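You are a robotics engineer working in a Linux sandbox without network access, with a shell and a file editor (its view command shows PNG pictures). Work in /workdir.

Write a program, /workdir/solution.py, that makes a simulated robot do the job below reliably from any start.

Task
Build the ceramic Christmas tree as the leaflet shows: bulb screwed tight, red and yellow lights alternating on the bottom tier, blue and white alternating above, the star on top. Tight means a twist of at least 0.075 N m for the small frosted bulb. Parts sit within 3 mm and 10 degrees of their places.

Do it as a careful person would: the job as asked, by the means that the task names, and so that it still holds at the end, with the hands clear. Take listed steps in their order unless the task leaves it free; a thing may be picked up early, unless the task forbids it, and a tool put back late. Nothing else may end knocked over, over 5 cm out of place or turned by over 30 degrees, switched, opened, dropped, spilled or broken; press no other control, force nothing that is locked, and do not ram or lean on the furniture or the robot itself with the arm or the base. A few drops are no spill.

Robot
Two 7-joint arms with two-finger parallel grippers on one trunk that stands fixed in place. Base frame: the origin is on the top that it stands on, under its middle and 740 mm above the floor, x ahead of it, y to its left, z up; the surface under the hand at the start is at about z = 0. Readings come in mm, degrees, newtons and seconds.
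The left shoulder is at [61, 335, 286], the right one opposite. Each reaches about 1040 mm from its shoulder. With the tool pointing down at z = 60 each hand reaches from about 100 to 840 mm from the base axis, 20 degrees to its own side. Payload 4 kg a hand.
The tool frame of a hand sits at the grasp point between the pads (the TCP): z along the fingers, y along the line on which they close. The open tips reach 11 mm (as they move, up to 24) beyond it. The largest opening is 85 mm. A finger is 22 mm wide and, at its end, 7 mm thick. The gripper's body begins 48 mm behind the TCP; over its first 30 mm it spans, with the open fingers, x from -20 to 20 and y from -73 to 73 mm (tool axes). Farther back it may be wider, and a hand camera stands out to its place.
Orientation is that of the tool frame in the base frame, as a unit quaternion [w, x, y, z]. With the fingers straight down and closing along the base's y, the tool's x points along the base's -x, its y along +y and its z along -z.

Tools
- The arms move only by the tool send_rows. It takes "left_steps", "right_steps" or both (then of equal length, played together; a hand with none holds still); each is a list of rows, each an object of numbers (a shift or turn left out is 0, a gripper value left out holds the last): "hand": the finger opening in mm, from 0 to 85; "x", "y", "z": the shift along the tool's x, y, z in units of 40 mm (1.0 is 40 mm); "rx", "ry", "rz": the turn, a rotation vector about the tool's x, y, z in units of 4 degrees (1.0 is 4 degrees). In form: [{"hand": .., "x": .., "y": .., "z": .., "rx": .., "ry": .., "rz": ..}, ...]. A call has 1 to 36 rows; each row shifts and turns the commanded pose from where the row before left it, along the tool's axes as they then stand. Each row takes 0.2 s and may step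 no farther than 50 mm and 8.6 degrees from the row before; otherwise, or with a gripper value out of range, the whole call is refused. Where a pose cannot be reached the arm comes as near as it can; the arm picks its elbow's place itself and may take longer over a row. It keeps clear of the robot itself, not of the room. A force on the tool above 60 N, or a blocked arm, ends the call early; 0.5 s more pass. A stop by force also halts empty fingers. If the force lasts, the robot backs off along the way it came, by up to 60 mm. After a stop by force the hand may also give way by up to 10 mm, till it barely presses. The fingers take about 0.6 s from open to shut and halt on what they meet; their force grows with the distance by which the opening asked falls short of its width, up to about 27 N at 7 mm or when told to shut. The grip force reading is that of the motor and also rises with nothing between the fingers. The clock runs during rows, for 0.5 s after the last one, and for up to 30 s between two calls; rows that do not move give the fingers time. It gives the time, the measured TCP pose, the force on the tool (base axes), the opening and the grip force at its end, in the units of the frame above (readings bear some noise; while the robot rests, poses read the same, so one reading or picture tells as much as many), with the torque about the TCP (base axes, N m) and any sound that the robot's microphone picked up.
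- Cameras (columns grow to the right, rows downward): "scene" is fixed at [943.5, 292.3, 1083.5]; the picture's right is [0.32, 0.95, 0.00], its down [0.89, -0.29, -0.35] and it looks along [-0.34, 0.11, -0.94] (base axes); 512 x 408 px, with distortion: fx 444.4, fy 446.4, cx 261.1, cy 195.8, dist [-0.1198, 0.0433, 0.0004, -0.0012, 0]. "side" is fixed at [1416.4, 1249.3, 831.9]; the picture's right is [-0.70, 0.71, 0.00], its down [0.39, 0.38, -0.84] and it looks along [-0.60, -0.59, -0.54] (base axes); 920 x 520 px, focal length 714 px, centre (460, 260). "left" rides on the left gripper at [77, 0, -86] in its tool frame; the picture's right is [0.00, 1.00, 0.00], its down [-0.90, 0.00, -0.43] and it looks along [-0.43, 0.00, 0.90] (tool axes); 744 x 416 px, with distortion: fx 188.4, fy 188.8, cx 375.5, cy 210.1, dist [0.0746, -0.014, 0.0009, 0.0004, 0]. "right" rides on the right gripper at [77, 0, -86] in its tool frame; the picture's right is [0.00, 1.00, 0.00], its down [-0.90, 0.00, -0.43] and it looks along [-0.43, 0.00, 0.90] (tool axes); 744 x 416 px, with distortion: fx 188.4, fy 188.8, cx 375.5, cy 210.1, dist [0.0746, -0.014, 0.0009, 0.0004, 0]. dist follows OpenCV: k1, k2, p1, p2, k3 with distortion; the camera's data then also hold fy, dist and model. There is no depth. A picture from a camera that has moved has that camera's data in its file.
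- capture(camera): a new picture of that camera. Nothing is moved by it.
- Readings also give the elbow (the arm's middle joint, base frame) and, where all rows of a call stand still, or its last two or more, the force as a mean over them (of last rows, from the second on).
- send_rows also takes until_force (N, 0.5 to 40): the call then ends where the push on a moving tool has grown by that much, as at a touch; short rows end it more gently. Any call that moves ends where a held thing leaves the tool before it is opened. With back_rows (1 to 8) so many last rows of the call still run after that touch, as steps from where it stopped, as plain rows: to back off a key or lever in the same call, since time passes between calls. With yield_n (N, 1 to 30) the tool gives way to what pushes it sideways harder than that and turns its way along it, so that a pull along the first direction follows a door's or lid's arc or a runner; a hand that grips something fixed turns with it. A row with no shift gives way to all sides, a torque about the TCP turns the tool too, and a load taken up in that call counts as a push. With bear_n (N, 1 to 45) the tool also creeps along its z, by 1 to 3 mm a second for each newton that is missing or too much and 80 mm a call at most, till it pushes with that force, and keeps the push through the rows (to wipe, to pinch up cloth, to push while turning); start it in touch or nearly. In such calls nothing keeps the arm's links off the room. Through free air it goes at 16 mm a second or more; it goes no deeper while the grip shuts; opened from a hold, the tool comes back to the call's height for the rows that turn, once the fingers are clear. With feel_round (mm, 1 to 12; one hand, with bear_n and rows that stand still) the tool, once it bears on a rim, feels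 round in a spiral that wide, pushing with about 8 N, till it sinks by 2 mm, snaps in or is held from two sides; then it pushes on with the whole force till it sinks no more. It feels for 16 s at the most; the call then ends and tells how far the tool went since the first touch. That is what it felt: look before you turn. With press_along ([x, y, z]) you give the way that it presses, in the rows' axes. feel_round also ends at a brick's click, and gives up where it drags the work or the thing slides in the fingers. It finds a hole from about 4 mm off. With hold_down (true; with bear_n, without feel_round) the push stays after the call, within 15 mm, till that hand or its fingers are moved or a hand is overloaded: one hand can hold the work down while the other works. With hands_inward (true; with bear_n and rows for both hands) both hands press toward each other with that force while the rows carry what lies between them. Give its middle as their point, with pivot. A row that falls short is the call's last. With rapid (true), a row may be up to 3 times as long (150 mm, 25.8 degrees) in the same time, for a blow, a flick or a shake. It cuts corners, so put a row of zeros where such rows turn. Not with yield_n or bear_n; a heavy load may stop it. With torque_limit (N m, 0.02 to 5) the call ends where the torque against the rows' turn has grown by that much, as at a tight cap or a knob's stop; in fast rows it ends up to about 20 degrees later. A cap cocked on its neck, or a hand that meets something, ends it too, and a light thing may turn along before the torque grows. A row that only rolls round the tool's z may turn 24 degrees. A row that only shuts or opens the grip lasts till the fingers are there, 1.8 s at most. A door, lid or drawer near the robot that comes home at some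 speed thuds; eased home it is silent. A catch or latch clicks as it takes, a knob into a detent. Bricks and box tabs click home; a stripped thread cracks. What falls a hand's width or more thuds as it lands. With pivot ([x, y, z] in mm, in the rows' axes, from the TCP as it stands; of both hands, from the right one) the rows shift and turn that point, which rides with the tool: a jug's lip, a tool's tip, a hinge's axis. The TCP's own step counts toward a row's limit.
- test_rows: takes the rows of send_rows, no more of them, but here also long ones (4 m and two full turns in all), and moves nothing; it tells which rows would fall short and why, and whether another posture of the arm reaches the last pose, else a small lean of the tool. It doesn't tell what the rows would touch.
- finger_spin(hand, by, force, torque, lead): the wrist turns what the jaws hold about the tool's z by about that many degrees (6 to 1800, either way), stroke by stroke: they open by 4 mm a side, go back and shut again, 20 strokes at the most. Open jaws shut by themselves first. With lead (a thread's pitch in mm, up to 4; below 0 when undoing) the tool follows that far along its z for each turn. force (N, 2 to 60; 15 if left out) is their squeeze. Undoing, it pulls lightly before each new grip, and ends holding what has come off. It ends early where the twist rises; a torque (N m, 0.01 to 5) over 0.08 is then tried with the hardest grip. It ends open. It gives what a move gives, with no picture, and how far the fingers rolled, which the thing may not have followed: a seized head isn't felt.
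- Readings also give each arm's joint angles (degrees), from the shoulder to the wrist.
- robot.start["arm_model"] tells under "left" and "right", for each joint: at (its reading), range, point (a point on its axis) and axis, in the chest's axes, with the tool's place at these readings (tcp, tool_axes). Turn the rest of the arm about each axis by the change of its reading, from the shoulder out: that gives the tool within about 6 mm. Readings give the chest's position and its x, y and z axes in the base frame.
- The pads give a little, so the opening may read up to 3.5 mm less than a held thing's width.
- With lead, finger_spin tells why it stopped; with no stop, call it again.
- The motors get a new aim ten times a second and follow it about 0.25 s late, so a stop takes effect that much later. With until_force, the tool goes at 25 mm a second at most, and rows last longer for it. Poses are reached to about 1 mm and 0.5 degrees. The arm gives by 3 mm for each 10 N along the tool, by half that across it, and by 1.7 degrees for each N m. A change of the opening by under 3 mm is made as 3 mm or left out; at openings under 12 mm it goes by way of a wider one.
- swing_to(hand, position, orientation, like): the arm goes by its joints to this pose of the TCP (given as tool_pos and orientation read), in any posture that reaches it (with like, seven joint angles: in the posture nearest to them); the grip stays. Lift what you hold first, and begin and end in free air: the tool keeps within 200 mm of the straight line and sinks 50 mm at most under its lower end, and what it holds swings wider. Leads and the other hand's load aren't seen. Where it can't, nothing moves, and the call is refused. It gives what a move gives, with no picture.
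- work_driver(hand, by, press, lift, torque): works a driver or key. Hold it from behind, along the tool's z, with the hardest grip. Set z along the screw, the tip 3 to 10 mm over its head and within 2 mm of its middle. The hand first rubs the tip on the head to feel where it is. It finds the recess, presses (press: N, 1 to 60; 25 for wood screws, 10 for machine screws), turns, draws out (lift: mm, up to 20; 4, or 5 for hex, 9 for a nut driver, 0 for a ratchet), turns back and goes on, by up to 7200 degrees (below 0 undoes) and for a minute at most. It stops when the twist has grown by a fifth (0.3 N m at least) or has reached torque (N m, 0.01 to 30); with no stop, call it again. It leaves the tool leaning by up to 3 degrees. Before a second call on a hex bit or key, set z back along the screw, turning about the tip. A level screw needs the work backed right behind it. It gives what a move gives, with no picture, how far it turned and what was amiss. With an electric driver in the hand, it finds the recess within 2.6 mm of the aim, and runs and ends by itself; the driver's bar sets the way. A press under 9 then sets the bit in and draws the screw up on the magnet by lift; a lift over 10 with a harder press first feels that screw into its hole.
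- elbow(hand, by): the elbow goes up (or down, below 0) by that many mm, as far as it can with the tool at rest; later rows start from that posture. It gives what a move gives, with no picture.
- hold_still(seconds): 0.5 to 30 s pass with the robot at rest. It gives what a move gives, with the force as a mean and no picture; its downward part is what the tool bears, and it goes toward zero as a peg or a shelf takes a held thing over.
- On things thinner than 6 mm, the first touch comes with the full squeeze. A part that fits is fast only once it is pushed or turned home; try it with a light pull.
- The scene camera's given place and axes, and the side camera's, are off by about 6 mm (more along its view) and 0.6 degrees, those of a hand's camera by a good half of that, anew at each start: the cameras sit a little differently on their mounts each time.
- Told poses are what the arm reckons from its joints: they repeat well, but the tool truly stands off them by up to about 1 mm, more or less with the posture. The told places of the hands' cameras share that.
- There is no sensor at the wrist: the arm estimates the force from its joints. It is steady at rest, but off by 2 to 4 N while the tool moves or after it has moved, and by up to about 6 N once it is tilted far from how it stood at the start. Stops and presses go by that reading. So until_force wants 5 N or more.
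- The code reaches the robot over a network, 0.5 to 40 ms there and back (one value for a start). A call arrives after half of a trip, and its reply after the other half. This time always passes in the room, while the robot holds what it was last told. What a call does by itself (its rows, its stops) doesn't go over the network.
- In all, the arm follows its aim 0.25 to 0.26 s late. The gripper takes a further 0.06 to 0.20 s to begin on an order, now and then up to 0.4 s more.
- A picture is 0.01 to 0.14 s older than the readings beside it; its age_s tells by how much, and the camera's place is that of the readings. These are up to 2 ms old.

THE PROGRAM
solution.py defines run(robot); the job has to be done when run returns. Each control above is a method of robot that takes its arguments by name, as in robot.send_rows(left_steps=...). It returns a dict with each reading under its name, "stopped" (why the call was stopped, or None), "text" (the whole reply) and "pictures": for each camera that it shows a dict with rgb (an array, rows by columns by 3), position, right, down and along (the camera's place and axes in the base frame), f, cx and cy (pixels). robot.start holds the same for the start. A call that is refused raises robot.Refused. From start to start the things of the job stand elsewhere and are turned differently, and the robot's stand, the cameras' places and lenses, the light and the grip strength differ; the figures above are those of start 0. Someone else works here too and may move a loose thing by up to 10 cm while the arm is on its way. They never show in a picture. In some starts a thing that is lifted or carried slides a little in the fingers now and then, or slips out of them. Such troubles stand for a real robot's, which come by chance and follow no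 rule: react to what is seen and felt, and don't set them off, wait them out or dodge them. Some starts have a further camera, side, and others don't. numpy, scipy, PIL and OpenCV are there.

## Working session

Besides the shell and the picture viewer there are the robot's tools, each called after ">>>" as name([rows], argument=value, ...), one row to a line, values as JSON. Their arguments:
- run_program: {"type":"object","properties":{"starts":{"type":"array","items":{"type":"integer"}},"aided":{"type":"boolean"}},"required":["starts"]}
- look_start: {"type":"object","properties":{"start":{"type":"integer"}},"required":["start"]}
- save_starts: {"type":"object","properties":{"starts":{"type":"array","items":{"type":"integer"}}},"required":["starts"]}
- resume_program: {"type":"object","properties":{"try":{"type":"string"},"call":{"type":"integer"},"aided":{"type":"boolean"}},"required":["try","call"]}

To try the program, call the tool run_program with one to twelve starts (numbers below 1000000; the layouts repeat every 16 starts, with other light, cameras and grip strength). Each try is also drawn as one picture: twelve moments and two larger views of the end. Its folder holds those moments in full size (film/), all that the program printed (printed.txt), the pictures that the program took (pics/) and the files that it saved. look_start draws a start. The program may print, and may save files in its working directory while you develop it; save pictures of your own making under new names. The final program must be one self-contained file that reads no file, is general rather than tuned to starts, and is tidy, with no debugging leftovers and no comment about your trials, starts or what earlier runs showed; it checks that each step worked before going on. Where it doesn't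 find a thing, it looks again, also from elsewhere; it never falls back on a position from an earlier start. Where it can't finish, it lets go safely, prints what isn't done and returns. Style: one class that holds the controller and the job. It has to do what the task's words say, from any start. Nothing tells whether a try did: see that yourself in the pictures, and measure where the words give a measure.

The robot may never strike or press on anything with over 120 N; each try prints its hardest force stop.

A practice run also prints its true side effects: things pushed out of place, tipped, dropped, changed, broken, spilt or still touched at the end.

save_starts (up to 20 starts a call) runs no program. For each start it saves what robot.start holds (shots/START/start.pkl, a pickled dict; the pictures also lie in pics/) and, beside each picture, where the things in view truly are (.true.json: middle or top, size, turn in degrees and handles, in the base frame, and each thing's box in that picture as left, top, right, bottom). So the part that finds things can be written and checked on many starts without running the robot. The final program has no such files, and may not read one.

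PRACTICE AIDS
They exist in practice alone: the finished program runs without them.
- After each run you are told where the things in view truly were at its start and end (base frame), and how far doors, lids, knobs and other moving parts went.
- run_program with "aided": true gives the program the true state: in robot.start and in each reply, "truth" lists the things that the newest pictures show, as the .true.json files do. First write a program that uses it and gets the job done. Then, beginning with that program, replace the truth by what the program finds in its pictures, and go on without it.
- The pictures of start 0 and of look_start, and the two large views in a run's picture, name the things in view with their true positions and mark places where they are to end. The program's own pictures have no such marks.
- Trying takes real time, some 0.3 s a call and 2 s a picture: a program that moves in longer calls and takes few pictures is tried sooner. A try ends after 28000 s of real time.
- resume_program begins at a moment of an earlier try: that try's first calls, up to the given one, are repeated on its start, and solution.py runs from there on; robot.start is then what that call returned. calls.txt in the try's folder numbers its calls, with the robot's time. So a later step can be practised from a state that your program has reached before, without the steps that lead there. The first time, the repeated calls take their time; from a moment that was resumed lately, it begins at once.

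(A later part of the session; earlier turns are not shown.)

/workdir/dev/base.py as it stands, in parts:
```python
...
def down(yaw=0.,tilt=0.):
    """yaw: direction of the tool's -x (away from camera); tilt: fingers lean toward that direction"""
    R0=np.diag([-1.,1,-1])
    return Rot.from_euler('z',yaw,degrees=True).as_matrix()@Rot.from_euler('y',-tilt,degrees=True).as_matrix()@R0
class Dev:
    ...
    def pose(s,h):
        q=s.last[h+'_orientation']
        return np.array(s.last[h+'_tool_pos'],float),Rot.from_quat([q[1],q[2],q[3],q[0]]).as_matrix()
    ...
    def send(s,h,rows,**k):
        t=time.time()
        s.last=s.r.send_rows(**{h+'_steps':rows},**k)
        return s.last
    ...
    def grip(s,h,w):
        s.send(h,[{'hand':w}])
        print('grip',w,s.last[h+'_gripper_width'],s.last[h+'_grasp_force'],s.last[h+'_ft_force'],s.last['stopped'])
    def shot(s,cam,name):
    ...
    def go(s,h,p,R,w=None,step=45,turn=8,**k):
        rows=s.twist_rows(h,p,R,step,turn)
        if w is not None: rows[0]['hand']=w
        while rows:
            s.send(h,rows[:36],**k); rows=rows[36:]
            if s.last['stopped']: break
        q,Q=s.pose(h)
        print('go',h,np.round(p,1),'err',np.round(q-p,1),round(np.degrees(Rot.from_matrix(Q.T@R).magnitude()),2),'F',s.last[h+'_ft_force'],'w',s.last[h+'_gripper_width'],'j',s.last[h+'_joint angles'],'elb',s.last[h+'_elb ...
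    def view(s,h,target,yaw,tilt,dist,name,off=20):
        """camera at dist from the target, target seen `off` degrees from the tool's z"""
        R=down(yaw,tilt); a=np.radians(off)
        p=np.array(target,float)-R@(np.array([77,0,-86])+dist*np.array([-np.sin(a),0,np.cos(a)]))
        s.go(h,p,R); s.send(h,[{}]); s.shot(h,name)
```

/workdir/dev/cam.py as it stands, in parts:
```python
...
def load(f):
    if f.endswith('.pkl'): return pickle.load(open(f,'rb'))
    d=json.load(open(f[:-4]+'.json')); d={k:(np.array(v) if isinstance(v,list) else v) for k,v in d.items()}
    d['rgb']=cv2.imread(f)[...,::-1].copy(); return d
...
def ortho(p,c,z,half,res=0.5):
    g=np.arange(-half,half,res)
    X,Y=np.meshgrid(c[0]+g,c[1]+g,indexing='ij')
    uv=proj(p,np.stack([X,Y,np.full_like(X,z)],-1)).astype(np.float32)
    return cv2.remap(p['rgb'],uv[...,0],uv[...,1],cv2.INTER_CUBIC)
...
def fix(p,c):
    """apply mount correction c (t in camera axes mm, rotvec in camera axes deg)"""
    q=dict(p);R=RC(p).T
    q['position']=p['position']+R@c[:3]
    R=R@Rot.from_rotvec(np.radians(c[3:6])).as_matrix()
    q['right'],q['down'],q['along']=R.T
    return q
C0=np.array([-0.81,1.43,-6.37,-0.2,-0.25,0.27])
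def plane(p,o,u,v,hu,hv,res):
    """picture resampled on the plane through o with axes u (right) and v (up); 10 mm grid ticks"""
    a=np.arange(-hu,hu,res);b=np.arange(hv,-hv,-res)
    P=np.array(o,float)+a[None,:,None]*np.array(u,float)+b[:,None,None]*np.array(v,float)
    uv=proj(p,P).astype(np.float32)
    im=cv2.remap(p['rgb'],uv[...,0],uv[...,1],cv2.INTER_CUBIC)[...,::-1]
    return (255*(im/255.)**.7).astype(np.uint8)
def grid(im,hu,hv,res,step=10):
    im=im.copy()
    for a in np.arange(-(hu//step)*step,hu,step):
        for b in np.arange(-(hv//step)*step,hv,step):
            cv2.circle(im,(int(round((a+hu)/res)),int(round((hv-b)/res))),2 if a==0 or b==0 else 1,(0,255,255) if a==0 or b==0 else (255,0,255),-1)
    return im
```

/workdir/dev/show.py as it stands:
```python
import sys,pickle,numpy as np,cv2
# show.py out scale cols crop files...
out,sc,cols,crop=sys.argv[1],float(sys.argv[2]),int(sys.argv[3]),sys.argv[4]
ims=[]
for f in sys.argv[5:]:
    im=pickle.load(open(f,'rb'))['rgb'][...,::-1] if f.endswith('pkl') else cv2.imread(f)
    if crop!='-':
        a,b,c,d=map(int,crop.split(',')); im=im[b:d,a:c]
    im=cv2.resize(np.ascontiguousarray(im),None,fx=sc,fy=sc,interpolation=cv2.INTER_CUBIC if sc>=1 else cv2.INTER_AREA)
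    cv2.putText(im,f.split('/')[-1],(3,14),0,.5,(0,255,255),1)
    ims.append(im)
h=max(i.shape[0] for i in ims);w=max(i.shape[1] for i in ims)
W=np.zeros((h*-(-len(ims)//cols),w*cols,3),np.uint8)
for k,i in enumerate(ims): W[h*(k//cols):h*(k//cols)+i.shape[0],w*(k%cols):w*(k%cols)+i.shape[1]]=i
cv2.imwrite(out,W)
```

View /workdir/v/a.png

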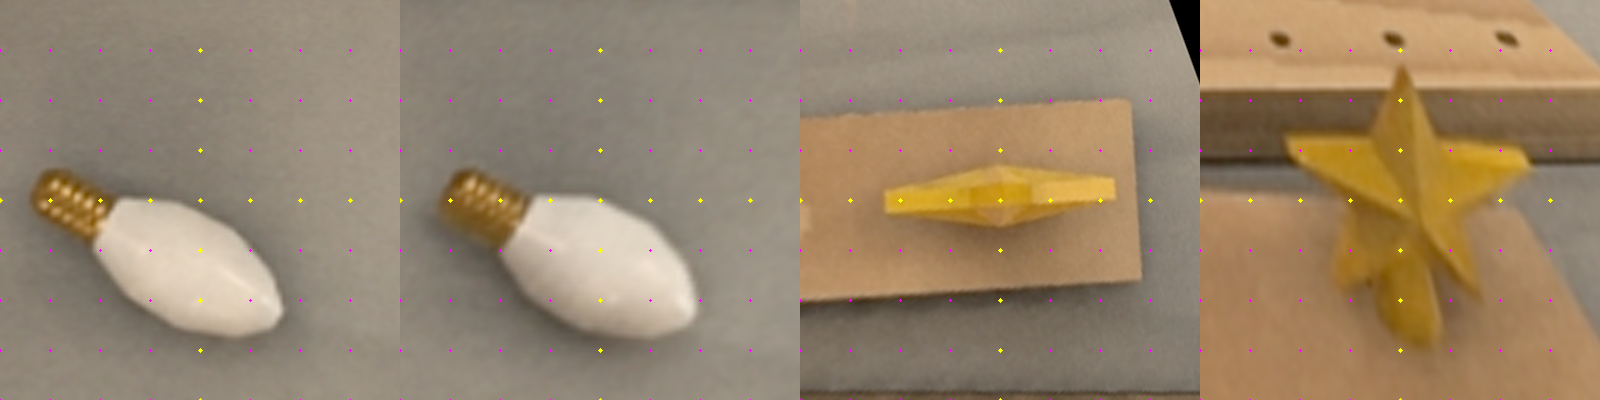

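```bash
cd /workdir && cat >> dev/base.py <<'EOF'
    def rel(s,h,d,step=45,w=None,**k):
        p,R=s.pose(h); s.go(h,p+np.array(d,float),R,step=step,w=w,**k)
    def weigh(s,h):
        s.last=s.r.hold_still(seconds=1); print('weigh',s.last[h+'_ft_force'],s.last[h+'_moment'],s.last[h+'_gripper_width'])
    def tr(s,name):
        print([(t['name'],t['centre'],t['yaw'],t['tilt']) for t in s.r.capture(camera='scene')['truth'] if name in t['name']])
EOF
cat > dev/e3.py <<'EOF'
def run(robot):
    d=Dev(robot)
    S=np.array([540,250,370.])
    def station(dist=105,pitch=15,az=75):
        R=down(az+180,-(90-pitch))
        a=np.radians(-pitch+3)
        p=S-R@(np.array([77,0,-86])+dist*np.array([-np.sin(a),0,np.cos(a)]))
        d.go('right',p,R,w=85)
    d.go('left',[550,560,300],down(-180))
    d.go('right',[480,-50,380],down(0))
    station()
    d.weigh('left')
    # peg
    d.go('left',[482,579,90],down(-180),w=30); d.go('left',[482,579,40],down(-180),step=20); d.go('left',[482,579,40],down(-180));d.shot('left','peg0')
    d.grip('left',0); d.shot('left','peg1'); d.rel('left',[0,0,60]);d.shot('left','peg2')
    d.go('left',[540,400,395],down(-180))
    for k,y in enumerate((-195,-105)):
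        d.go('left',S+[0,0,25],down(y)); d.shot('right',f'pegr{k}')
    d.go('left',[540,500,395],down(-180))
    d.go('left',[619.2,589,90],down(-180)); d.go('left',[619.2,589,68],down(-180));d.go('left',[619.2,589,68],down(-180));d.shot('left','peg3')
    d.rel('left',[0,0,-16],step=4,until_force=6); d.shot('left','peg4'); d.grip('left',30); d.rel('left',[0,0,60]); d.tr('red')
    # star
    d.go('left',[547,700,120],down(-88-180),w=40); d.go('left',[547,700,66],down(-88-180),step=20); d.go('left',[547,700,66],down(-88-180));d.shot('left','star0')
    d.grip('left',0); d.rel('left',[0,0,40],step=10); d.shot('left','star1')
    d.go('left',[540,400,395],down(-180))
    for k,y in enumerate((-195,-105)):
        d.go('left',S+[0,0,25],down(y)); d.shot('right',f'starr{k}')
    d.go('left',[540,500,395],down(-180))
    d.go('left',[547,700,120],down(-88-180));d.go('left',[547,700,85],down(-88-180));d.go('left',[547,700,85],down(-88-180))
    d.rel('left',[0,0,-22],step=4,until_force=6); d.grip('left',40); d.rel('left',[0,0,60])
    # bulb, upright grip
    c=np.array([433.5,654,0]); y=62-180
    d.go('left',c+[0,0,120],down(y),w=45);d.go('left',c+[0,0,27],down(y),step=20);d.shot('left','bulb0')
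    d.grip('left',0); d.rel('left',[0,0,40],step=10); d.shot('left','bulb1')
    d.go('left',[540,600,200],down(y))
    d.go('left',[540,400,395],down(-180))
    for k,yy in enumerate((-195,-105)):
        d.go('left',S+[0,0,15],down(yy)); d.shot('right',f'bulbr{k}')
    d.go('left',[540,600,395],down(y)); d.go('left',[540,600,150],down(y))
    d.go('left',c+[0,0,120],down(y));d.go('left',c+[0,0,27],down(y),step=20);d.grip('left',45);d.rel('left',[0,0,100])
    # tiers
    for nm,c,z in(('top',[455,273],72),('med',[648,283],68),('base',[532,460],58)):
        c=np.array(c+[0.])
        d.go('left',[540,400,160],down(-180),w=85);d.weigh('left')
        d.go('left',c+[0,0,130],down(-180));d.go('left',c+[0,0,z],down(-180),step=15)
        d.grip('left',0); d.rel('left',[0,0,40],step=10); d.shot('left',nm+'h')
        d.go('left',[560,400,160],down(-180));d.weigh('left')
        d.go('left',[560,400,410],down(-180))
        d.go('left',S+[10,40,50],down(-195)); d.shot('right',f'{nm}r0')
        d.go('left',S+[0,20,120],down(-105,25)); d.shot('right',f'{nm}r1')
        d.go('left',[560,400,410],down(-180))
        d.go('left',[560,400,160],down(-180))
        d.go('left',c+[0,0,130],down(-180));d.go('left',c+[0,0,z],down(-180),step=15);d.grip('left',85);d.rel('left',[0,0,70])
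EOF
cat dev/base.py dev/e3.py > solution.py
```

```text
(no output)
```

>>> run_program(starts=[0], aided=true)

```text
start 0: the program ran to its end; ended at 183 s after 124 calls; force stops 0; side effects: none; picture: runs/005_start0/film.png
truly, at the start (base frame, mm): white tree base middle [532.0, 460.0, 23.0], turned 81.0 degrees; large tree tier middle [551.0, 87.0, 31.0], turned 116.0 degrees; red peg light middle [431.0, 517.0, 18.0], turned -16.0 degrees; yellow peg light middle [615.0, 845.0, 18.0], turned -97.0 degrees; red peg light middle [482.0, 579.0, 18.0], turned -79.0 degrees; yellow peg light middle [711.0, 495.0, 18.0], turned 82.0 degrees; red peg light middle [466.0, 783.0, 18.0], turned 57.0 degrees; yellow peg light middle [690.0, 461.0, 18.0], turned 4.0 degrees; medium tree tier middle [648.0, 283.0, 29.0], turned 106.0 degrees; blue peg light middle [534.0, 358.0, 18.0], turned 169.0 degrees; white peg light middle [473.0, 746.0, 18.0], turned 178.0 degrees; blue peg light middle [713.0, 837.0, 18.0], turned -55.0 degrees; white peg light middle [692.0, 649.0, 18.0], turned 158.0 degrees; blue peg light middle [741.0, 545.0, 18.0], turned -157.0 degrees; white peg light middle [741.0, 454.0, 18.0], turned -99.0 degrees; pointed tree top middle [455.0, 273.0, 31.0], turned 47.0 degrees
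truly, at the end (base frame, mm): white tree base middle [534.0, 460.0, 23.0], turned 80.0 degrees; large tree tier middle [551.0, 87.0, 31.0], turned 116.0 degrees; red peg light middle [431.0, 517.0, 18.0], turned -16.0 degrees; yellow peg light middle [615.0, 845.0, 18.0], turned -97.0 degrees; red peg light middle [618.0, 589.0, 29.0], turned -55.0 degrees; yellow peg light middle [711.0, 495.0, 18.0], turned 82.0 degrees; red peg light middle [466.0, 783.0, 18.0], turned 57.0 degrees; yellow peg light middle [690.0, 461.0, 18.0], turned 4.0 degrees; medium tree tier middle [647.0, 283.0, 29.0], turned 106.0 degrees; blue peg light middle [534.0, 358.0, 18.0], turned 169.0 degrees; white peg light middle [473.0, 746.0, 18.0], turned 178.0 degrees; blue peg light middle [713.0, 837.0, 18.0], turned -55.0 degrees; white peg light middle [692.0, 649.0, 18.0], turned 158.0 degrees; blue peg light middle [741.0, 545.0, 18.0], turned -157.0 degrees; white peg light middle [741.0, 454.0, 18.0], turned -99.0 degrees; pointed tree top middle [529.0, 258.0, 31.0], turned 47.0 degrees
8.8 j [-14.4, 53.5, -41.5, 67.6, 34.4, 70.7, -26.0] elb 539.9 None t 149.2
go left [648. 283.  68.] err [-0.7 -0.6  0.3] 0.11 F [1.1, 0.0, -1.3] w 38.8 j [-13.7, 57.3, -38.7, 71.4, 36.2, 63.2, -27.9] elb 516.1 None t 150.7
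grip 85 85.2 0.1 [1.4, 0.7, 0.0] None
go left [647.3 282.5 137.1] err [ 0.  -0.2  0.7] 0.11 F [1.2, 1.5, -0.3] w 85.2 j [-14.3, 52.7, -41.7, 67.5, 34.0, 71.4, -26.5] elb 544.0 None t 153.5
go left [540 400 160] err [ 0.8 -0.7  0.2] 0.36 F [0.7, 0.2, -0.2] w 85.2 j [-35.3, 40.3, -45.8, 90.2, 31.7, 63.1, -18.3] elb 609.1 None t 155.6
weigh [0.8, 0.3, -0.2] [-0.07, 0.29, -0.05] 85.2
go left [532. 460. 130.] err [ 0.5  0.3 -1. ] 0.34 F [0.4, 1.4, 0.8] w 85.2 j [-42.2, 43.6, -45.2, 91.4, 34.2, 59.8, -12.6] elb 594.0 None t 158.2
go left [532. 460.  58.] err [-1.1  0.2  0.1] 0.49 F [1.8, 0.3, 0.7] w 85.2 j [-39.1, 48.7, -39.5, 95.6, 38.9, 50.1, -16.9] elb 566.8 None t 160.4
grip 0 51.2 27.2 [0.3, -1.5, -0.1] None
go left [531.5 459.7  99. ] err [-0.6  0.9  0.1] 0.0 F [1.0, 0.9, -7.9] w 51.2 j [-41.2, 45.6, -43.1, 93.7, 36.5, 55.5, -15.0] elb 584.1 None t 163.6
go left [560 400 160] err [-0.4  0.3 -1.1] 0.4 F [0.6, 2.9, -8.8] w 51.2 j [-33.5, 42.4, -44.8, 86.1, 31.8, 65.0, -17.3] elb 600.0 None t 164.7
weigh [0.4, 3.1, -7.8] [-0.51, 0.03, -0.08] 51.2
go left [560 400 410] err [-0.6  1.1 -0.1] 0.26 F [0.6, 1.9, -7.1] w 51.2 j [-28.7, 34.0, -48.3, 49.7, 25.3, 104.6, -7.6] elb 637.1 None t 167.9
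go left [550. 290. 420.] err [0.5 0.1 0.6] 0.29 F [0.5, 2.6, -6.4] w 51.2 j [-17.9, 33.0, -52.0, 50.5, 26.4, 105.9, -6.6] elb 641.0 None t 169.2
go left [540. 270. 490.] err [ 0.   1.9 -0.5] 3.07 F [1.6, 1.7, -6.9] w 51.2 j [-22.0, 37.7, -51.6, 32.2, 5.3, 117.5, -91.8] elb 621.8 None t 172.9
go left [560 400 410] err [-0.6 -0.4 -0.6] 0.78 F [-0.5, 1.0, -6.1] w 51.2 j [-27.5, 34.3, -47.5, 49.0, 25.7, 105.5, -7.5] elb 635.9 None t 176.2
go left [560 400 160] err [-0.3 -1.3  0.2] 0.28 F [-0.1, 3.6, -4.8] w 51.2 j [-33.3, 41.9, -44.4, 86.3, 31.4, 64.6, -17.4] elb 602.0 None t 177.9
go left [532. 460. 130.] err [-0.4  0.5 -0.8] 0.28 F [-0.1, 1.7, -4.4] w 51.2 j [-41.3, 42.7, -43.1, 91.5, 32.5, 59.1, -11.3] elb 598.0 None t 179.0
go left [532. 460.  58.] err [ 0.3 -0.2  1. ] 0.2 F [-1.1, 2.3, -3.4] w 51.2 j [-39.0, 48.7, -39.1, 95.2, 37.9, 50.3, -15.7] elb 567.1 None t 180.5
grip 85 84.8 0.1 [-0.7, 1.8, -1.3] None
go left [532.2 460.1 128.8] err [-0.3  0.1 -0.2] 0.11 F [0.0, 1.6, 0.1] w 84.8 j [-41.6, 43.0, -43.9, 91.8, 33.4, 59.0, -12.1] elb 597.0 None t 182.5
```

```bash
cd /workdir && R=runs/005_start0; sed -E 's/ j \[[^]]*\] elb [0-9.]*//' $R/printed.txt | head -82 | cut -c1-150 | grep -nE "grip|weigh|\[\(|619|455|547|force" | head -50; python3 dev/show.py v/a.png 2 4 255,130,495,330 $R/x_peg{0,1,2,3,4}.pkl $R/x_star{0,1}.pkl $R/x_bulb{0,1}.pkl $R/x_{top,med,base}h.pkl;  python3 dev/show.py v/b.png 2 4 255,20,495,240 $R/x_{peg,star,bulb,top,med,base}r{0,1}.pkl
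```

```text
4:weigh [-2.2, 3.0, -1.2] [-0.62, -0.37, -0.08] 85.2
8:grip 0 12.4 26.9 [0.0, 1.3, -0.7] None
14:go left [619.2 589.   90. ] err [-0.7 -0.7 -0.1] 0.11 F [-1.4, 2.8, -1.7] w 12.4 None t 33.1
15:go left [619.2 589.   68. ] err [0.3 0.1 0.3] 0.23 F [0.7, 0.7, -1.0] w 12.4 None t 33.9
16:go left [619.2 589.   68. ] err [0.1 0.  0.2] 0.41 F [0.3, 1.7, -0.1] w 12.4 None t 34.6
17:go left [619.3 589.   52.2] err [-0.1  0.2 -0.6] 0.0 F [1.0, 1.5, 0.6] w 12.4 None t 36.0
18:grip 30 30.4 0.1 [1.0, 1.4, 0.6] None
19:go left [619.1 589.2 111.4] err [-0.3  0.   0.4] 0.11 F [1.6, 4.3, -0.3] w 30.4 None t 37.9
20:[('red peg light', [431.0, 517.0, 18.0], -16.0, 0), ('red peg light', [618.0, 589.0, 29.0], -55.0, 0), ('red peg light', [466.0, 783.0, 18.0], 57.0, 0
21:go left [547 700 120] err [ 0.1 -0.1 -0.5] 0.26 F [-0.4, 0.8, -1.2] w 40.4 None t 40.9
22:go left [547 700  66] err [0.6 0.3 0.7] 0.24 F [0.0, 0.1, 0.4] w 40.4 None t 42.1
23:go left [547 700  66] err [ 0.5  0.3 -0.8] 0.42 F [-0.2, 0.7, 0.5] w 40.4 None t 42.8
24:grip 0 12.8 27.0 [-0.2, 0.9, 0.9] None
25:go left [547.5 700.4 105.6] err [-0.4 -0.7 -0.2] 0.0 F [-1.8, 1.6, -0.8] w 12.8 None t 45.2
30:go left [547 700 120] err [ 0.  -0.9  0.7] 0.16 F [0.3, 2.5, -0.4] w 12.8 None t 59.4
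31:go left [547 700  85] err [ 0.2  0.9 -0.4] 0.16 F [0.2, 2.6, -0.4] w 12.8 None t 60.3
32:go left [547 700  85] err [-0.1 -0.9  0.2] 0.56 F [0.5, 1.9, -0.7] w 12.8 None t 61.0
34:grip 40 40.0 0.0 [1.0, 1.6, 2.0] None
35:go left [547.6 699.4 122.5] err [-0.2 -0.5  0. ] 0.16 F [1.2, 2.6, 0.6] w 40.0 None t 64.8
38:grip 0 21.6 26.8 [1.8, 0.9, 0.4] None
48:grip 45 45.2 0.2 [1.4, 0.3, 0.8] None
51:weigh [-0.1, 2.7, -0.2] [-0.43, 0.01, -0.12] 84.8
52:go left [455. 273. 130.] err [ 0.3 -0.5 -0.6] 0.57 F [-0.4, 2.4, -0.9] w 84.8 None t 97.6
53:go left [455. 273.  72.] err [-0.4  0.1 -0.3] 0.26 F [0.1, 2.7, 1.5] w 84.8 None t 98.9
54:grip 0 17.6 26.2 [0.4, 3.0, 2.6] None
55:go left [455.  273.  112.9] err [-0.3  0.6 -0.2] 0.11 F [1.7, 2.1, 0.3] w 8.0 None t 101.7
57:weigh [0.6, 2.6, 0.6] [-0.32, 0.15, -0.11] 0.0
63:go left [455. 273. 130.] err [-0.3  1.4  0.9] 0.38 F [0.4, 1.9, 0.0] w 0.0 None t 116.3
64:go left [455. 273.  72.] err [ 0.8  0.  -1.2] 0.53 F [0.7, 1.6, 2.0] w 0.0 None t 117.7
65:grip 85 85.2 0.1 [1.0, 2.0, -0.1] None
66:go left [455.6 273.  141.6] err [-0.4 -0.4  0.5] 0.26 F [-0.8, 2.7, -0.8] w 85.2 None t 119.9
68:weigh [0.9, 1.2, -1.3] [-0.27, 0.2, -0.13] 85.2
71:grip 0 38.8 26.5 [0.5, 2.6, -0.2] None
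74:weigh [0.4, 0.7, -2.3] [-0.2, 0.07, -0.14] 38.8
82:grip 85 85.2 0.1 [1.4, 0.7, 0.0] None
```

View /workdir/v/a.png

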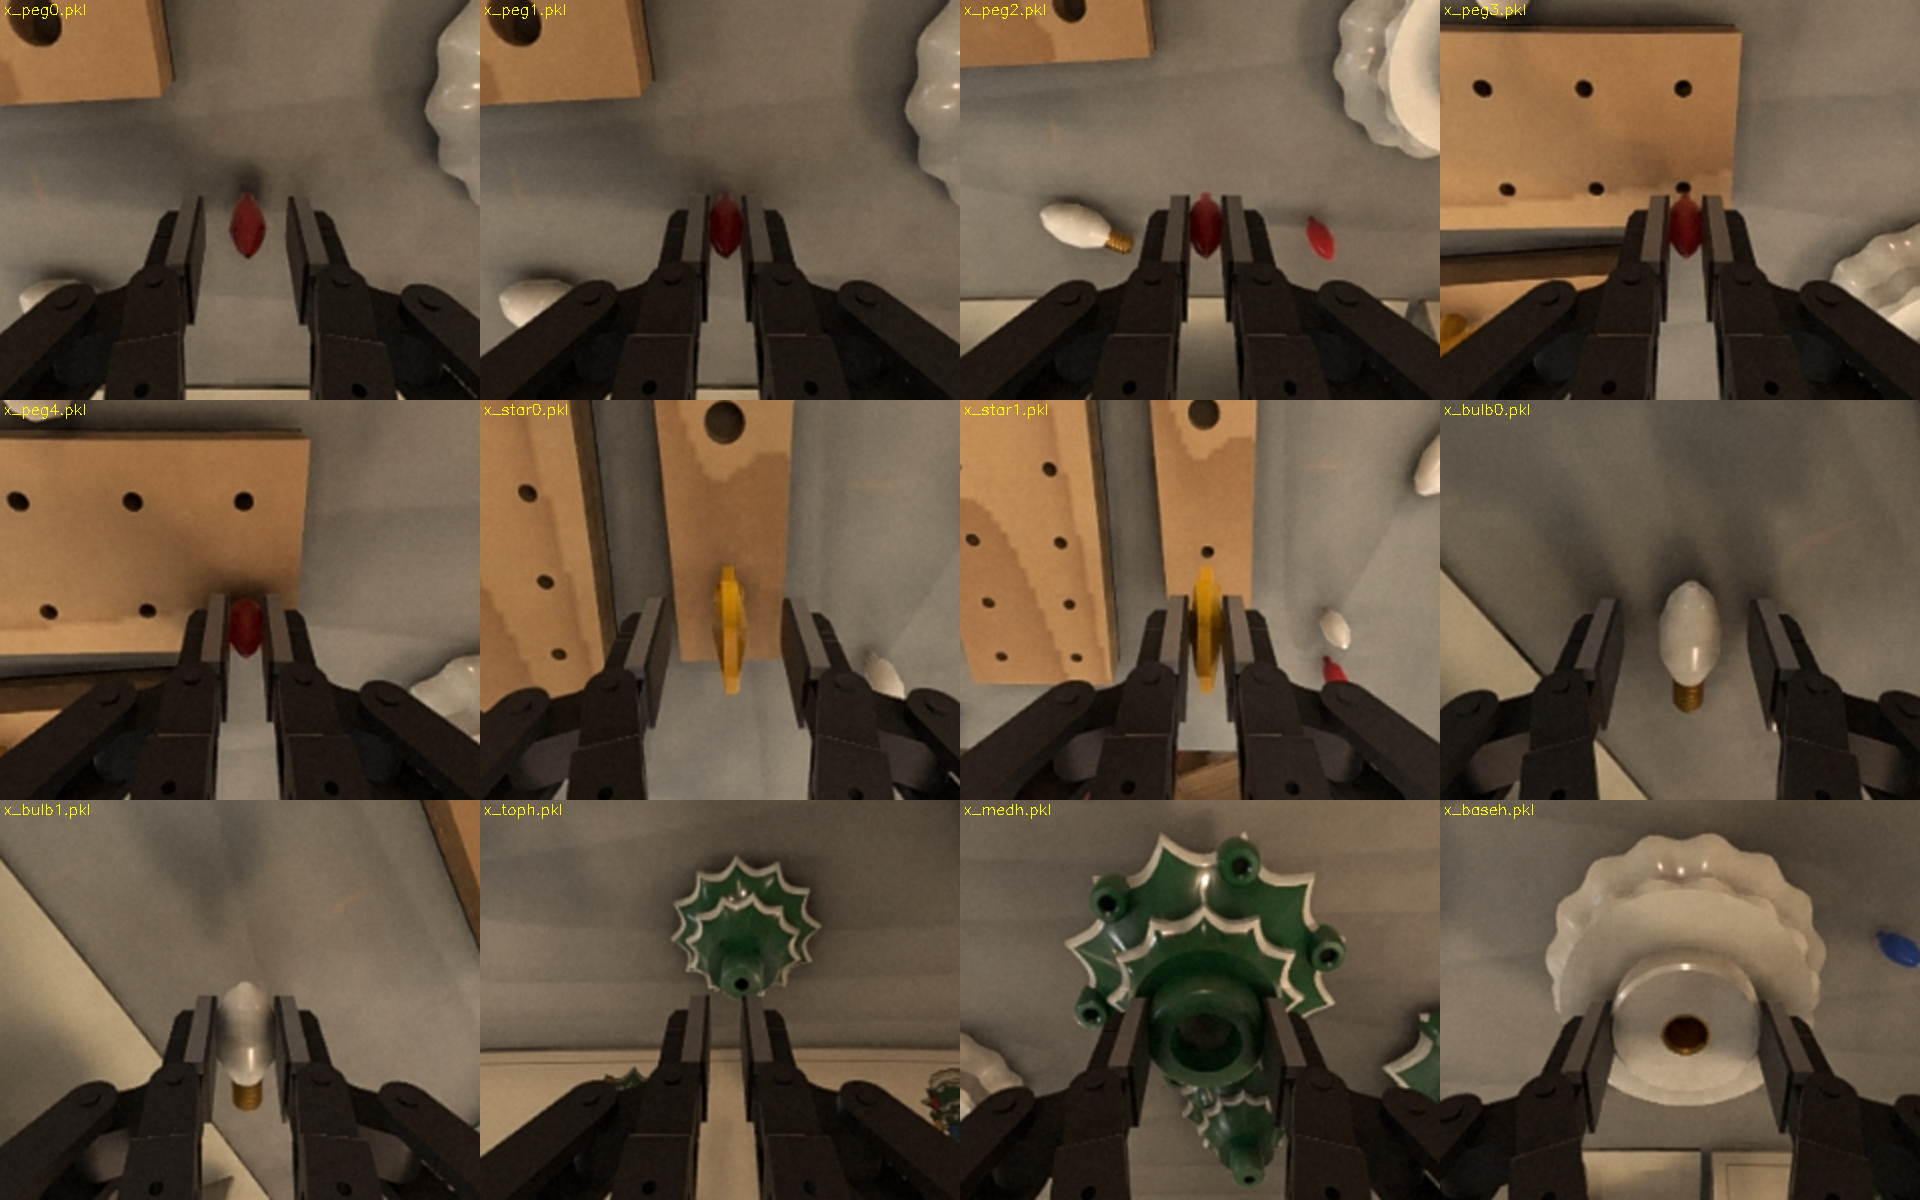

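View /workdir/v/b.png

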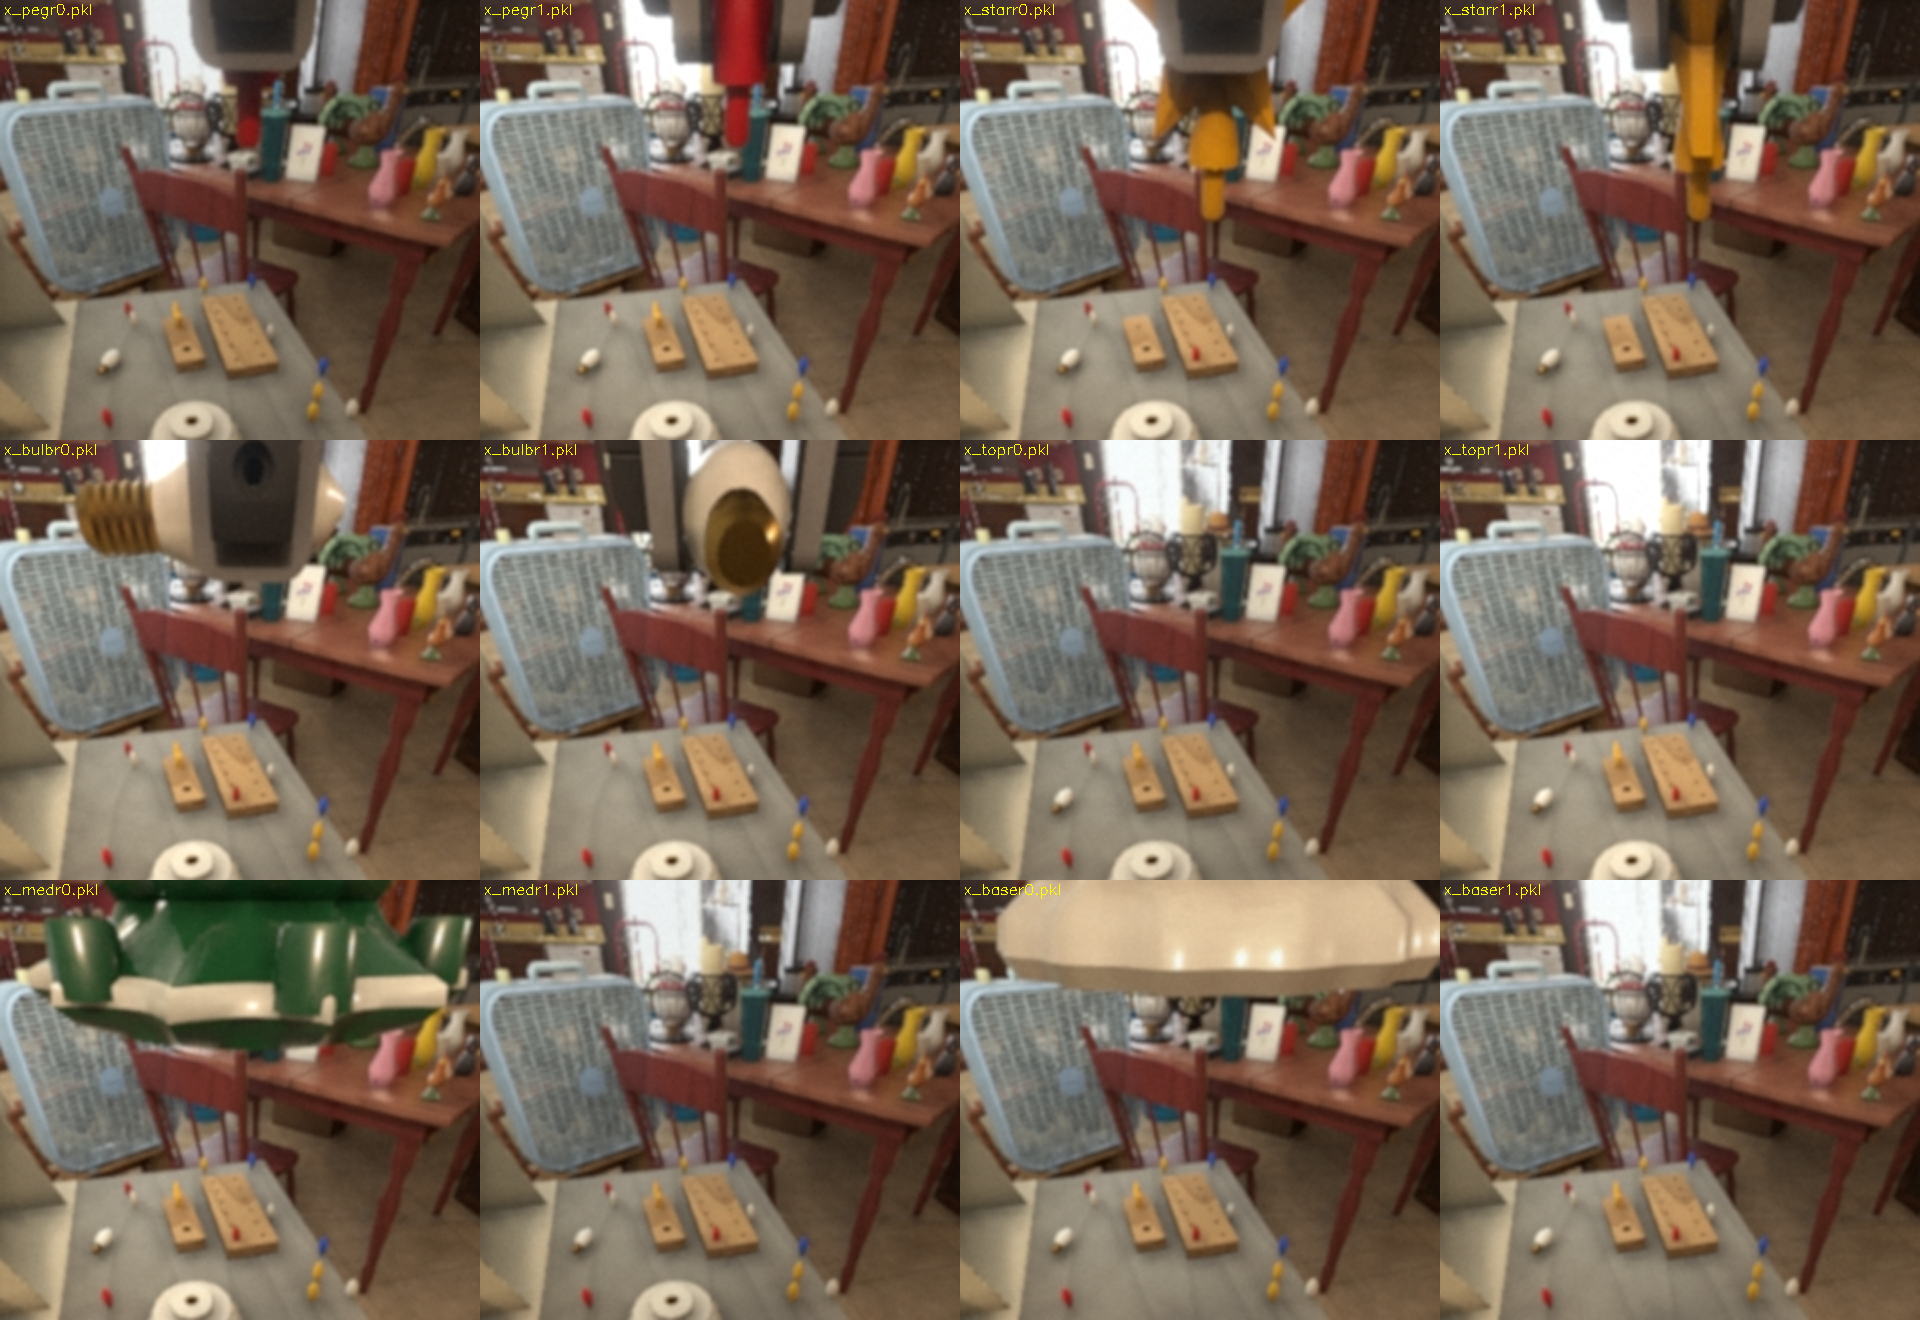

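```bash
cd /workdir && cat > dev/e4.py <<'EOF'
def run(robot):
    d=Dev(robot)
    d.go('right',[400,-250,330],down(0))
    d.go('left',[550,560,300],down(-180))
    d.go('left',[560,620,110],down(-180))
    k=0
    def rec(tag):
        nonlocal k
        p,R=d.pose('left'); d.shot('left',f's{k}'); k+=1
        print(tag,p,np.round(np.degrees(Rot.from_matrix(R@down(-180).T).as_rotvec()),2))
    rec('arrive')
    for i in range(2): d.last=robot.hold_still(seconds=1); rec('hold')
    for i in range(3): d.send('left',[{}]); rec('zero')
    for s in(.3,.3,.3,.3,-.3,-.3,-.3,-.3,1,-1,1,-1,3,-3):
        d.send('left',[{'x':s/40}]); rec(f'x{s}')
    for s in(.5,.5,-.5,-.5,2,-2):
        d.send('left',[{'y':s/40},{},{},{}]); rec(f'y{s}slow')
    for s in(10,-10,10,-10):
        d.send('left',[{'z':s/160}]*4); rec(f'z{s}')
    d.go('left',[560,420,160],down(-180))
    # side views
    for nm,c in(('top',[455,273,40]),('large',[551,87,35]),('med',[648,283,35]),('base',[532,460,35])):
        yaw={'top':-140,'large':-110,'med':-20,'base':-120}[nm]
        d.go('left',[c[0],c[1],200],down(yaw))
        d.view('left',c,yaw,40,150 if nm=='top' else 200,nm+'side',off=10)
        d.rel('left',[0,0,100])
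EOF
cat dev/base.py dev/e4.py > solution.py
```

```text
(no output)
```

>>> run_program(starts=[0])

```text
start 0: the program ran to its end; ended at 70 s after 83 calls; force stops 0; side effects: none; picture: runs/006_start0/film.png
truly, at the start (base frame, mm): white tree base middle [532.0, 460.0, 23.0], turned 81.0 degrees; large tree tier middle [551.0, 87.0, 31.0], turned 116.0 degrees; red peg light middle [431.0, 517.0, 18.0], turned -16.0 degrees; yellow peg light middle [615.0, 845.0, 18.0], turned -97.0 degrees; red peg light middle [482.0, 579.0, 18.0], turned -79.0 degrees; yellow peg light middle [711.0, 495.0, 18.0], turned 82.0 degrees; red peg light middle [466.0, 783.0, 18.0], turned 57.0 degrees; yellow peg light middle [690.0, 461.0, 18.0], turned 4.0 degrees; medium tree tier middle [648.0, 283.0, 29.0], turned 106.0 degrees; blue peg light middle [534.0, 358.0, 18.0], turned 169.0 degrees; white peg light middle [473.0, 746.0, 18.0], turned 178.0 degrees; blue peg light middle [713.0, 837.0, 18.0], turned -55.0 degrees; white peg light middle [692.0, 649.0, 18.0], turned 158.0 degrees; blue peg light middle [741.0, 545.0, 18.0], turned -157.0 degrees; white peg light middle [741.0, 454.0, 18.0], turned -99.0 degrees; pointed tree top middle [455.0, 273.0, 31.0], turned 47.0 degrees
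truly, at the end (base frame, mm): white tree base middle [532.0, 460.0, 23.0], turned 81.0 degrees; large tree tier middle [551.0, 87.0, 31.0], turned 116.0 degrees; red peg light middle [431.0, 517.0, 18.0], turned -16.0 degrees; yellow peg light middle [615.0, 845.0, 18.0], turned -97.0 degrees; red peg light middle [482.0, 579.0, 18.0], turned -79.0 degrees; yellow peg light middle [711.0, 495.0, 18.0], turned 82.0 degrees; red peg light middle [466.0, 783.0, 18.0], turned 57.0 degrees; yellow peg light middle [690.0, 461.0, 18.0], turned 4.0 degrees; medium tree tier middle [648.0, 283.0, 29.0], turned 106.0 degrees; blue peg light middle [534.0, 358.0, 18.0], turned 169.0 degrees; white peg light middle [473.0, 746.0, 18.0], turned 178.0 degrees; blue peg light middle [713.0, 837.0, 18.0], turned -55.0 degrees; white peg light middle [692.0, 649.0, 18.0], turned 158.0 degrees; blue peg light middle [741.0, 545.0, 18.0], turned -157.0 degrees; white peg light middle [741.0, 454.0, 18.0], turned -99.0 degrees; pointed tree top middle [455.0, 273.0, 31.0], turned 47.0 degrees
-1 [560.2 619.  109.1] [ 0.   -0.11 -0.  ]
x3 [564.2 619.5 109.7] [ 0.   -0.23  0.11]
x-3 [560.8 619.3 109.6] [ 0.   -0.11  0.11]
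y0.5slow [561.  619.3 109.5] [ 0.   -0.11  0.11]
y0.5slow [560.7 618.2 109.7] [ 0.   -0.11  0.11]
y-0.5slow [560.6 618.2 109.6] [ 0.   -0.11  0.11]
y-0.5slow [560.8 619.3 109.3] [ 0.   -0.11  0.11]
y2slow [560.6 617.  109.5] [ 0.   -0.11 -0.  ]
y-2slow [561.1 619.1 109.3] [ 0.   -0.11  0.11]
z10 [560.9 619.6  99.8] [ 0.   -0.11  0.11]
z-10 [560.6 619.5 109.5] [ 0.   -0.11  0.11]
z10 [560.7 619.6  99.4] [ 0.   -0.11  0.11]
z-10 [560.5 619.4 109.3] [ 0.   -0.11  0.11]
go left [560 420 160] err [0.2 0.3 1.1] 0.2 F [-0.5, 1.7, -1.8] w 85.2 j [-4.5, 34.5, 9.7, 86.7, -6.5, 59.2, 15.8] elb 632.1 None t 41.4
go left [455 273 200] err [ 0.2 -0.1 -0.4] 0.26 F [-1.0, 2.3, -0.1] w 85.2 j [22.3, 19.4, 18.6, 105.0, -7.0, 56.8, -40.9] elb 681.8 None t 43.2
go left [455.5 273.4 120. ] err [ 0.5 -0.3  0.1] 0.6 F [-1.6, 4.0, 0.3] w 85.2 j [-1.3, 48.7, 11.3, 83.0, -26.7, 86.9, -17.6] elb 562.1 None t 45.0
go left [455.8 272.5 220. ] err [1.1 0.2 0.5] 0.28 F [0.8, 2.9, -1.2] w 85.2 j [-1.2, 40.6, 11.6, 77.8, -25.4, 98.6, -23.1] elb 605.1 None t 47.6
go left [551  87 200] err [-0.6 -1.2 -2. ] 0.58 F [0.1, 1.8, -1.3] w 85.2 j [39.7, 38.7, 24.8, 74.0, -16.1, 71.3, -84.3] elb 612.9 None t 49.9
go left [564.3 123.6 147.2] err [-0.4 -0.8  0. ] 0.26 F [2.1, 3.4, 1.8] w 85.2 j [6.4, 48.5, 8.6, 76.8, -45.1, 77.1, -50.3] elb 563.9 None t 51.6
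go left [564.2 123.5 246.9] err [-0.8  0.6  1.2] 0.07 F [-0.8, 2.9, -0.4] w 85.2 j [6.5, 41.6, 9.1, 70.3, -43.0, 87.3, -59.2] elb 600.0 None t 53.7
go left [648 283 200] err [ 0.9 -0.7 -0.8] 0.12 F [-1.0, 2.6, 1.2] w 85.2 j [23.3, 47.1, 41.8, 63.4, -29.7, 79.5, -146.0] elb 569.2 None t 57.6
go left [611.4 296.3 147.2] err [ 0.1  0.7 -0.8] 0.26 F [0.0, 0.6, 1.8] w 85.2 j [14.1, 30.8, 27.2, 120.9, -105.1, 30.7, -57.9] elb 645.9 None t 59.9
go left [611.6 296.6 246.7] err [0.5 0.8 1.1] 0.14 F [1.4, 1.4, 1.3] w 85.2 j [22.6, 19.5, 36.9, 113.7, -70.4, 32.0, -94.1] elb 681.1 None t 61.9
go left [532 460 200] err [-0.7 -0.8 -1.6] 0.19 F [-0.2, 1.0, -0.9] w 85.2 j [4.4, 31.8, 31.7, 88.0, -17.9, 65.4, -29.1] elb 641.9 None t 66.0
go left [551.5 493.7 147.2] err [-0.3  0.2  1.3] 0.28 F [1.8, 2.8, -0.9] w 85.2 j [-23.6, 64.0, 19.7, 43.0, -33.7, 112.0, -23.6] elb 469.0 None t 67.5
go left [551.2 494.4 247.9] err [  0.1   0.3 -17.8] 0.15 F [1.7, 1.9, 0.5] w 85.2 j [-36.0, 62.4, -25.5, 33.5, -3.8, 117.5, -43.6] elb 483.1 None t 70.2
```

```bash
cd /workdir && python3 - <<'EOF'
import sys; sys.path.insert(0,'dev')
from cam import *
np.set_printoptions(suppress=True,precision=2,linewidth=200)
tags=[l.split()[0] for l in open('runs/006_start0/printed.txt') if not l.startswith('go')]
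G=[(619.19,589),(619.27,625.17),(619.26,661.26),(661.3,588.89),(661.37,625.01),(661.44,661.14),(619.35,697.36),(661.54,697.23)]
for k,t in enumerate(tags):
    p=fix(load(f'runs/006_start0/x_s{k}.pkl'),C0);E=[]
    for g in G:
        h=7;im=ortho(p,g,24.2,h,0.25)[...,0].astype(float)
        bg=np.median(np.r_[im[0],im[-1],im[:,0],im[:,-1]]);w=np.clip((bg*.75-im)/(bg*.25),0,1);a=np.arange(-h,h,.25)
        E.append([(w.sum(1)@a)/w.sum(),(w.sum(0)@a)/w.sum()])
    E=np.mean(E,0)
    q=p['left_orientation'];R=Rot.from_quat(q[1:]+q[:1]).as_matrix()
    raw=load(f'runs/006_start0/x_s{k}.pkl')
    print(f'{t:10s}',np.array(p['left_tool_pos'])-[560,620,110],raw['position']-[636.8,620,196.4],raw['along']*100,'seen',E)
EOF
```

```text
arrive     [ 0.5 -0.6 -1.2] [ 0.5 -0.9 -1.3] [-43.12  -0.17 -90.23] seen [0.1  0.03]
hold       [ 0.5 -0.7 -0.2] [ 0.5 -1.1 -0.2] [-43.01  -0.06 -90.27] seen [0.19 0.01]
hold       [ 0.5 -0.7 -0.2] [ 0.5 -1.1 -0.2] [-43.01  -0.06 -90.27] seen [0.2 0. ]
zero       [ 0.5 -0.7 -0.2] [ 0.5 -1.1 -0.2] [-43.01  -0.06 -90.28] seen [0.19 0.01]
zero       [ 0.5 -0.7 -0.2] [ 0.5 -1.1 -0.2] [-43.01  -0.06 -90.27] seen [0.2 0. ]
zero       [ 0.5 -0.7 -0.2] [ 0.5 -1.1 -0.2] [-43.01  -0.06 -90.27] seen [0.2 0. ]
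x0.3       [ 0.5 -0.7 -0.2] [ 0.5 -1.1 -0.2] [-43.01  -0.06 -90.27] seen [0.2  0.02]
x0.3       [ 1.4 -1.1 -0.4] [ 1.4 -1.4 -0.1] [-43.    -0.05 -90.28] seen [0.07 0.17]
x0.3       [ 1.3 -1.  -0.5] [ 1.2 -1.3 -0.2] [-43.01  -0.06 -90.28] seen [-0.02  0.17]
x0.3       [ 1.3 -1.  -0.4] [ 1.3 -1.3 -0.1] [-42.99  -0.05 -90.29] seen [0.07 0.21]
x-0.3      [ 1.3 -1.1 -0.4] [ 1.3 -1.3 -0.1] [-43.    -0.05 -90.28] seen [0.06 0.21]
x-0.3      [ 1.3 -1.  -0.4] [ 1.3 -1.3 -0.1] [-43.    -0.05 -90.28] seen [0.07 0.2 ]
x-0.3      [ 1.3 -1.  -0.4] [ 1.2 -1.3 -0.1] [-43.    -0.05 -90.28] seen [-0.01  0.18]
x-0.3      [ 0.3 -0.7 -0.3] [ 0.3 -1.  -0.4] [-43.01  -0.04 -90.28] seen [0.07 0.11]
x1         [ 1.3 -1.1 -0.3] [ 1.4 -1.5 -0.1] [-43.03  -0.05 -90.27] seen [0.06 0.01]
x-1        [ 0.3 -0.7 -0.7] [ 0.2 -1.1 -0.4] [-43.01  -0.05 -90.27] seen [0.02 0.06]
x1         [ 1.3 -0.9 -0.4] [ 1.2 -1.6 -0.3] [-43.04  -0.04 -90.26] seen [-0.08 -0.08]
x-1        [ 0.2 -1.  -0.9] [ 0.3 -1.  -0.3] [-43.03  -0.03 -90.26] seen [0.17 0.19]
x3         [ 4.2 -0.5 -0.3] [ 4.  -1.   0.1] [-42.97  -0.02 -90.3 ] seen [ 0.06 -0.04]
x-3        [ 0.8 -0.7 -0.4] [ 0.6 -1.2 -0.2] [-43.05  -0.06 -90.26] seen [-0.11  0.04]
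y0.5slow   [ 1.  -0.7 -0.5] [ 0.8 -1.1 -0.3] [-43.06  -0.05 -90.25] seen [-0.09  0.09]
y0.5slow   [ 0.7 -1.8 -0.3] [ 0.5 -1.9 -0.3] [-43.04  -0.05 -90.27] seen [-0.05  0.23]
y-0.5slow  [ 0.6 -1.8 -0.4] [ 0.5 -1.9 -0.4] [-43.05  -0.05 -90.26] seen [-0.03  0.22]
y-0.5slow  [ 0.8 -0.7 -0.7] [ 1.  -1.3 -0.4] [-43.06  -0.06 -90.25] seen [ 0.17 -0.07]
y2slow     [ 0.6 -3.  -0.5] [ 0.2 -3.2 -0.3] [-43.02  -0.02 -90.28] seen [-0.18  0.05]
y-2slow    [ 1.1 -0.9 -0.7] [ 1.  -1.3 -0.3] [-43.02  -0.04 -90.27] seen [0.04 0.09]
z10        [  0.9  -0.4 -10.2] [ 0.9 -0.5 -9.9] [-43.04  -0.06 -90.26] seen [0.04 0.24]
z-10       [ 0.6 -0.5 -0.5] [ 0.2 -0.9 -0.4] [-43.02  -0.01 -90.27] seen [-0.07  0.2 ]
z10        [  0.7  -0.4 -10.6] [  0.8  -0.7 -10.4] [-43.01  -0.08 -90.27] seen [0.14 0.18]
z-10       [ 0.5 -0.6 -0.7] [ 0.2 -1.  -0.5] [-43.01  -0.03 -90.28] seen [-0.03  0.2 ]
```

```bash
cd /workdir && python3 - <<'EOF'
import sys; sys.path.insert(0,'dev')
from cam import *
ims=[]
for nm,c,h in(('top',[455,273,30],50),('large',[551,87,30],90),('med',[648,283,30],70),('base',[532,460,30],70)):
    p=fix(load(f'runs/006_start0/x_{nm}side.pkl'),C0)
    v=np.array(c)-p['position'];print(np.degrees(np.arcsin(-v[2]/np.linalg.norm(v))),np.linalg.norm(v));v[2]=0;v/=np.linalg.norm(v);u=np.cross(v,[0,0,1])
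    res=h/450
    ims.append(cv2.resize(grid(plane(p,c,u,[0,0,1],h,h*.6,res),h,h*.6,res),(900,540)))
cv2.imwrite('v/a.png',np.vstack([np.hstack(ims[:2]),np.hstack(ims[2:])]))
EOF
```

```text
42.91468759834692 163.21953904131982
41.03332073942738 209.64097045109054
40.8951314965692 209.4714826451336
41.22160493679446 210.70545108537306
```

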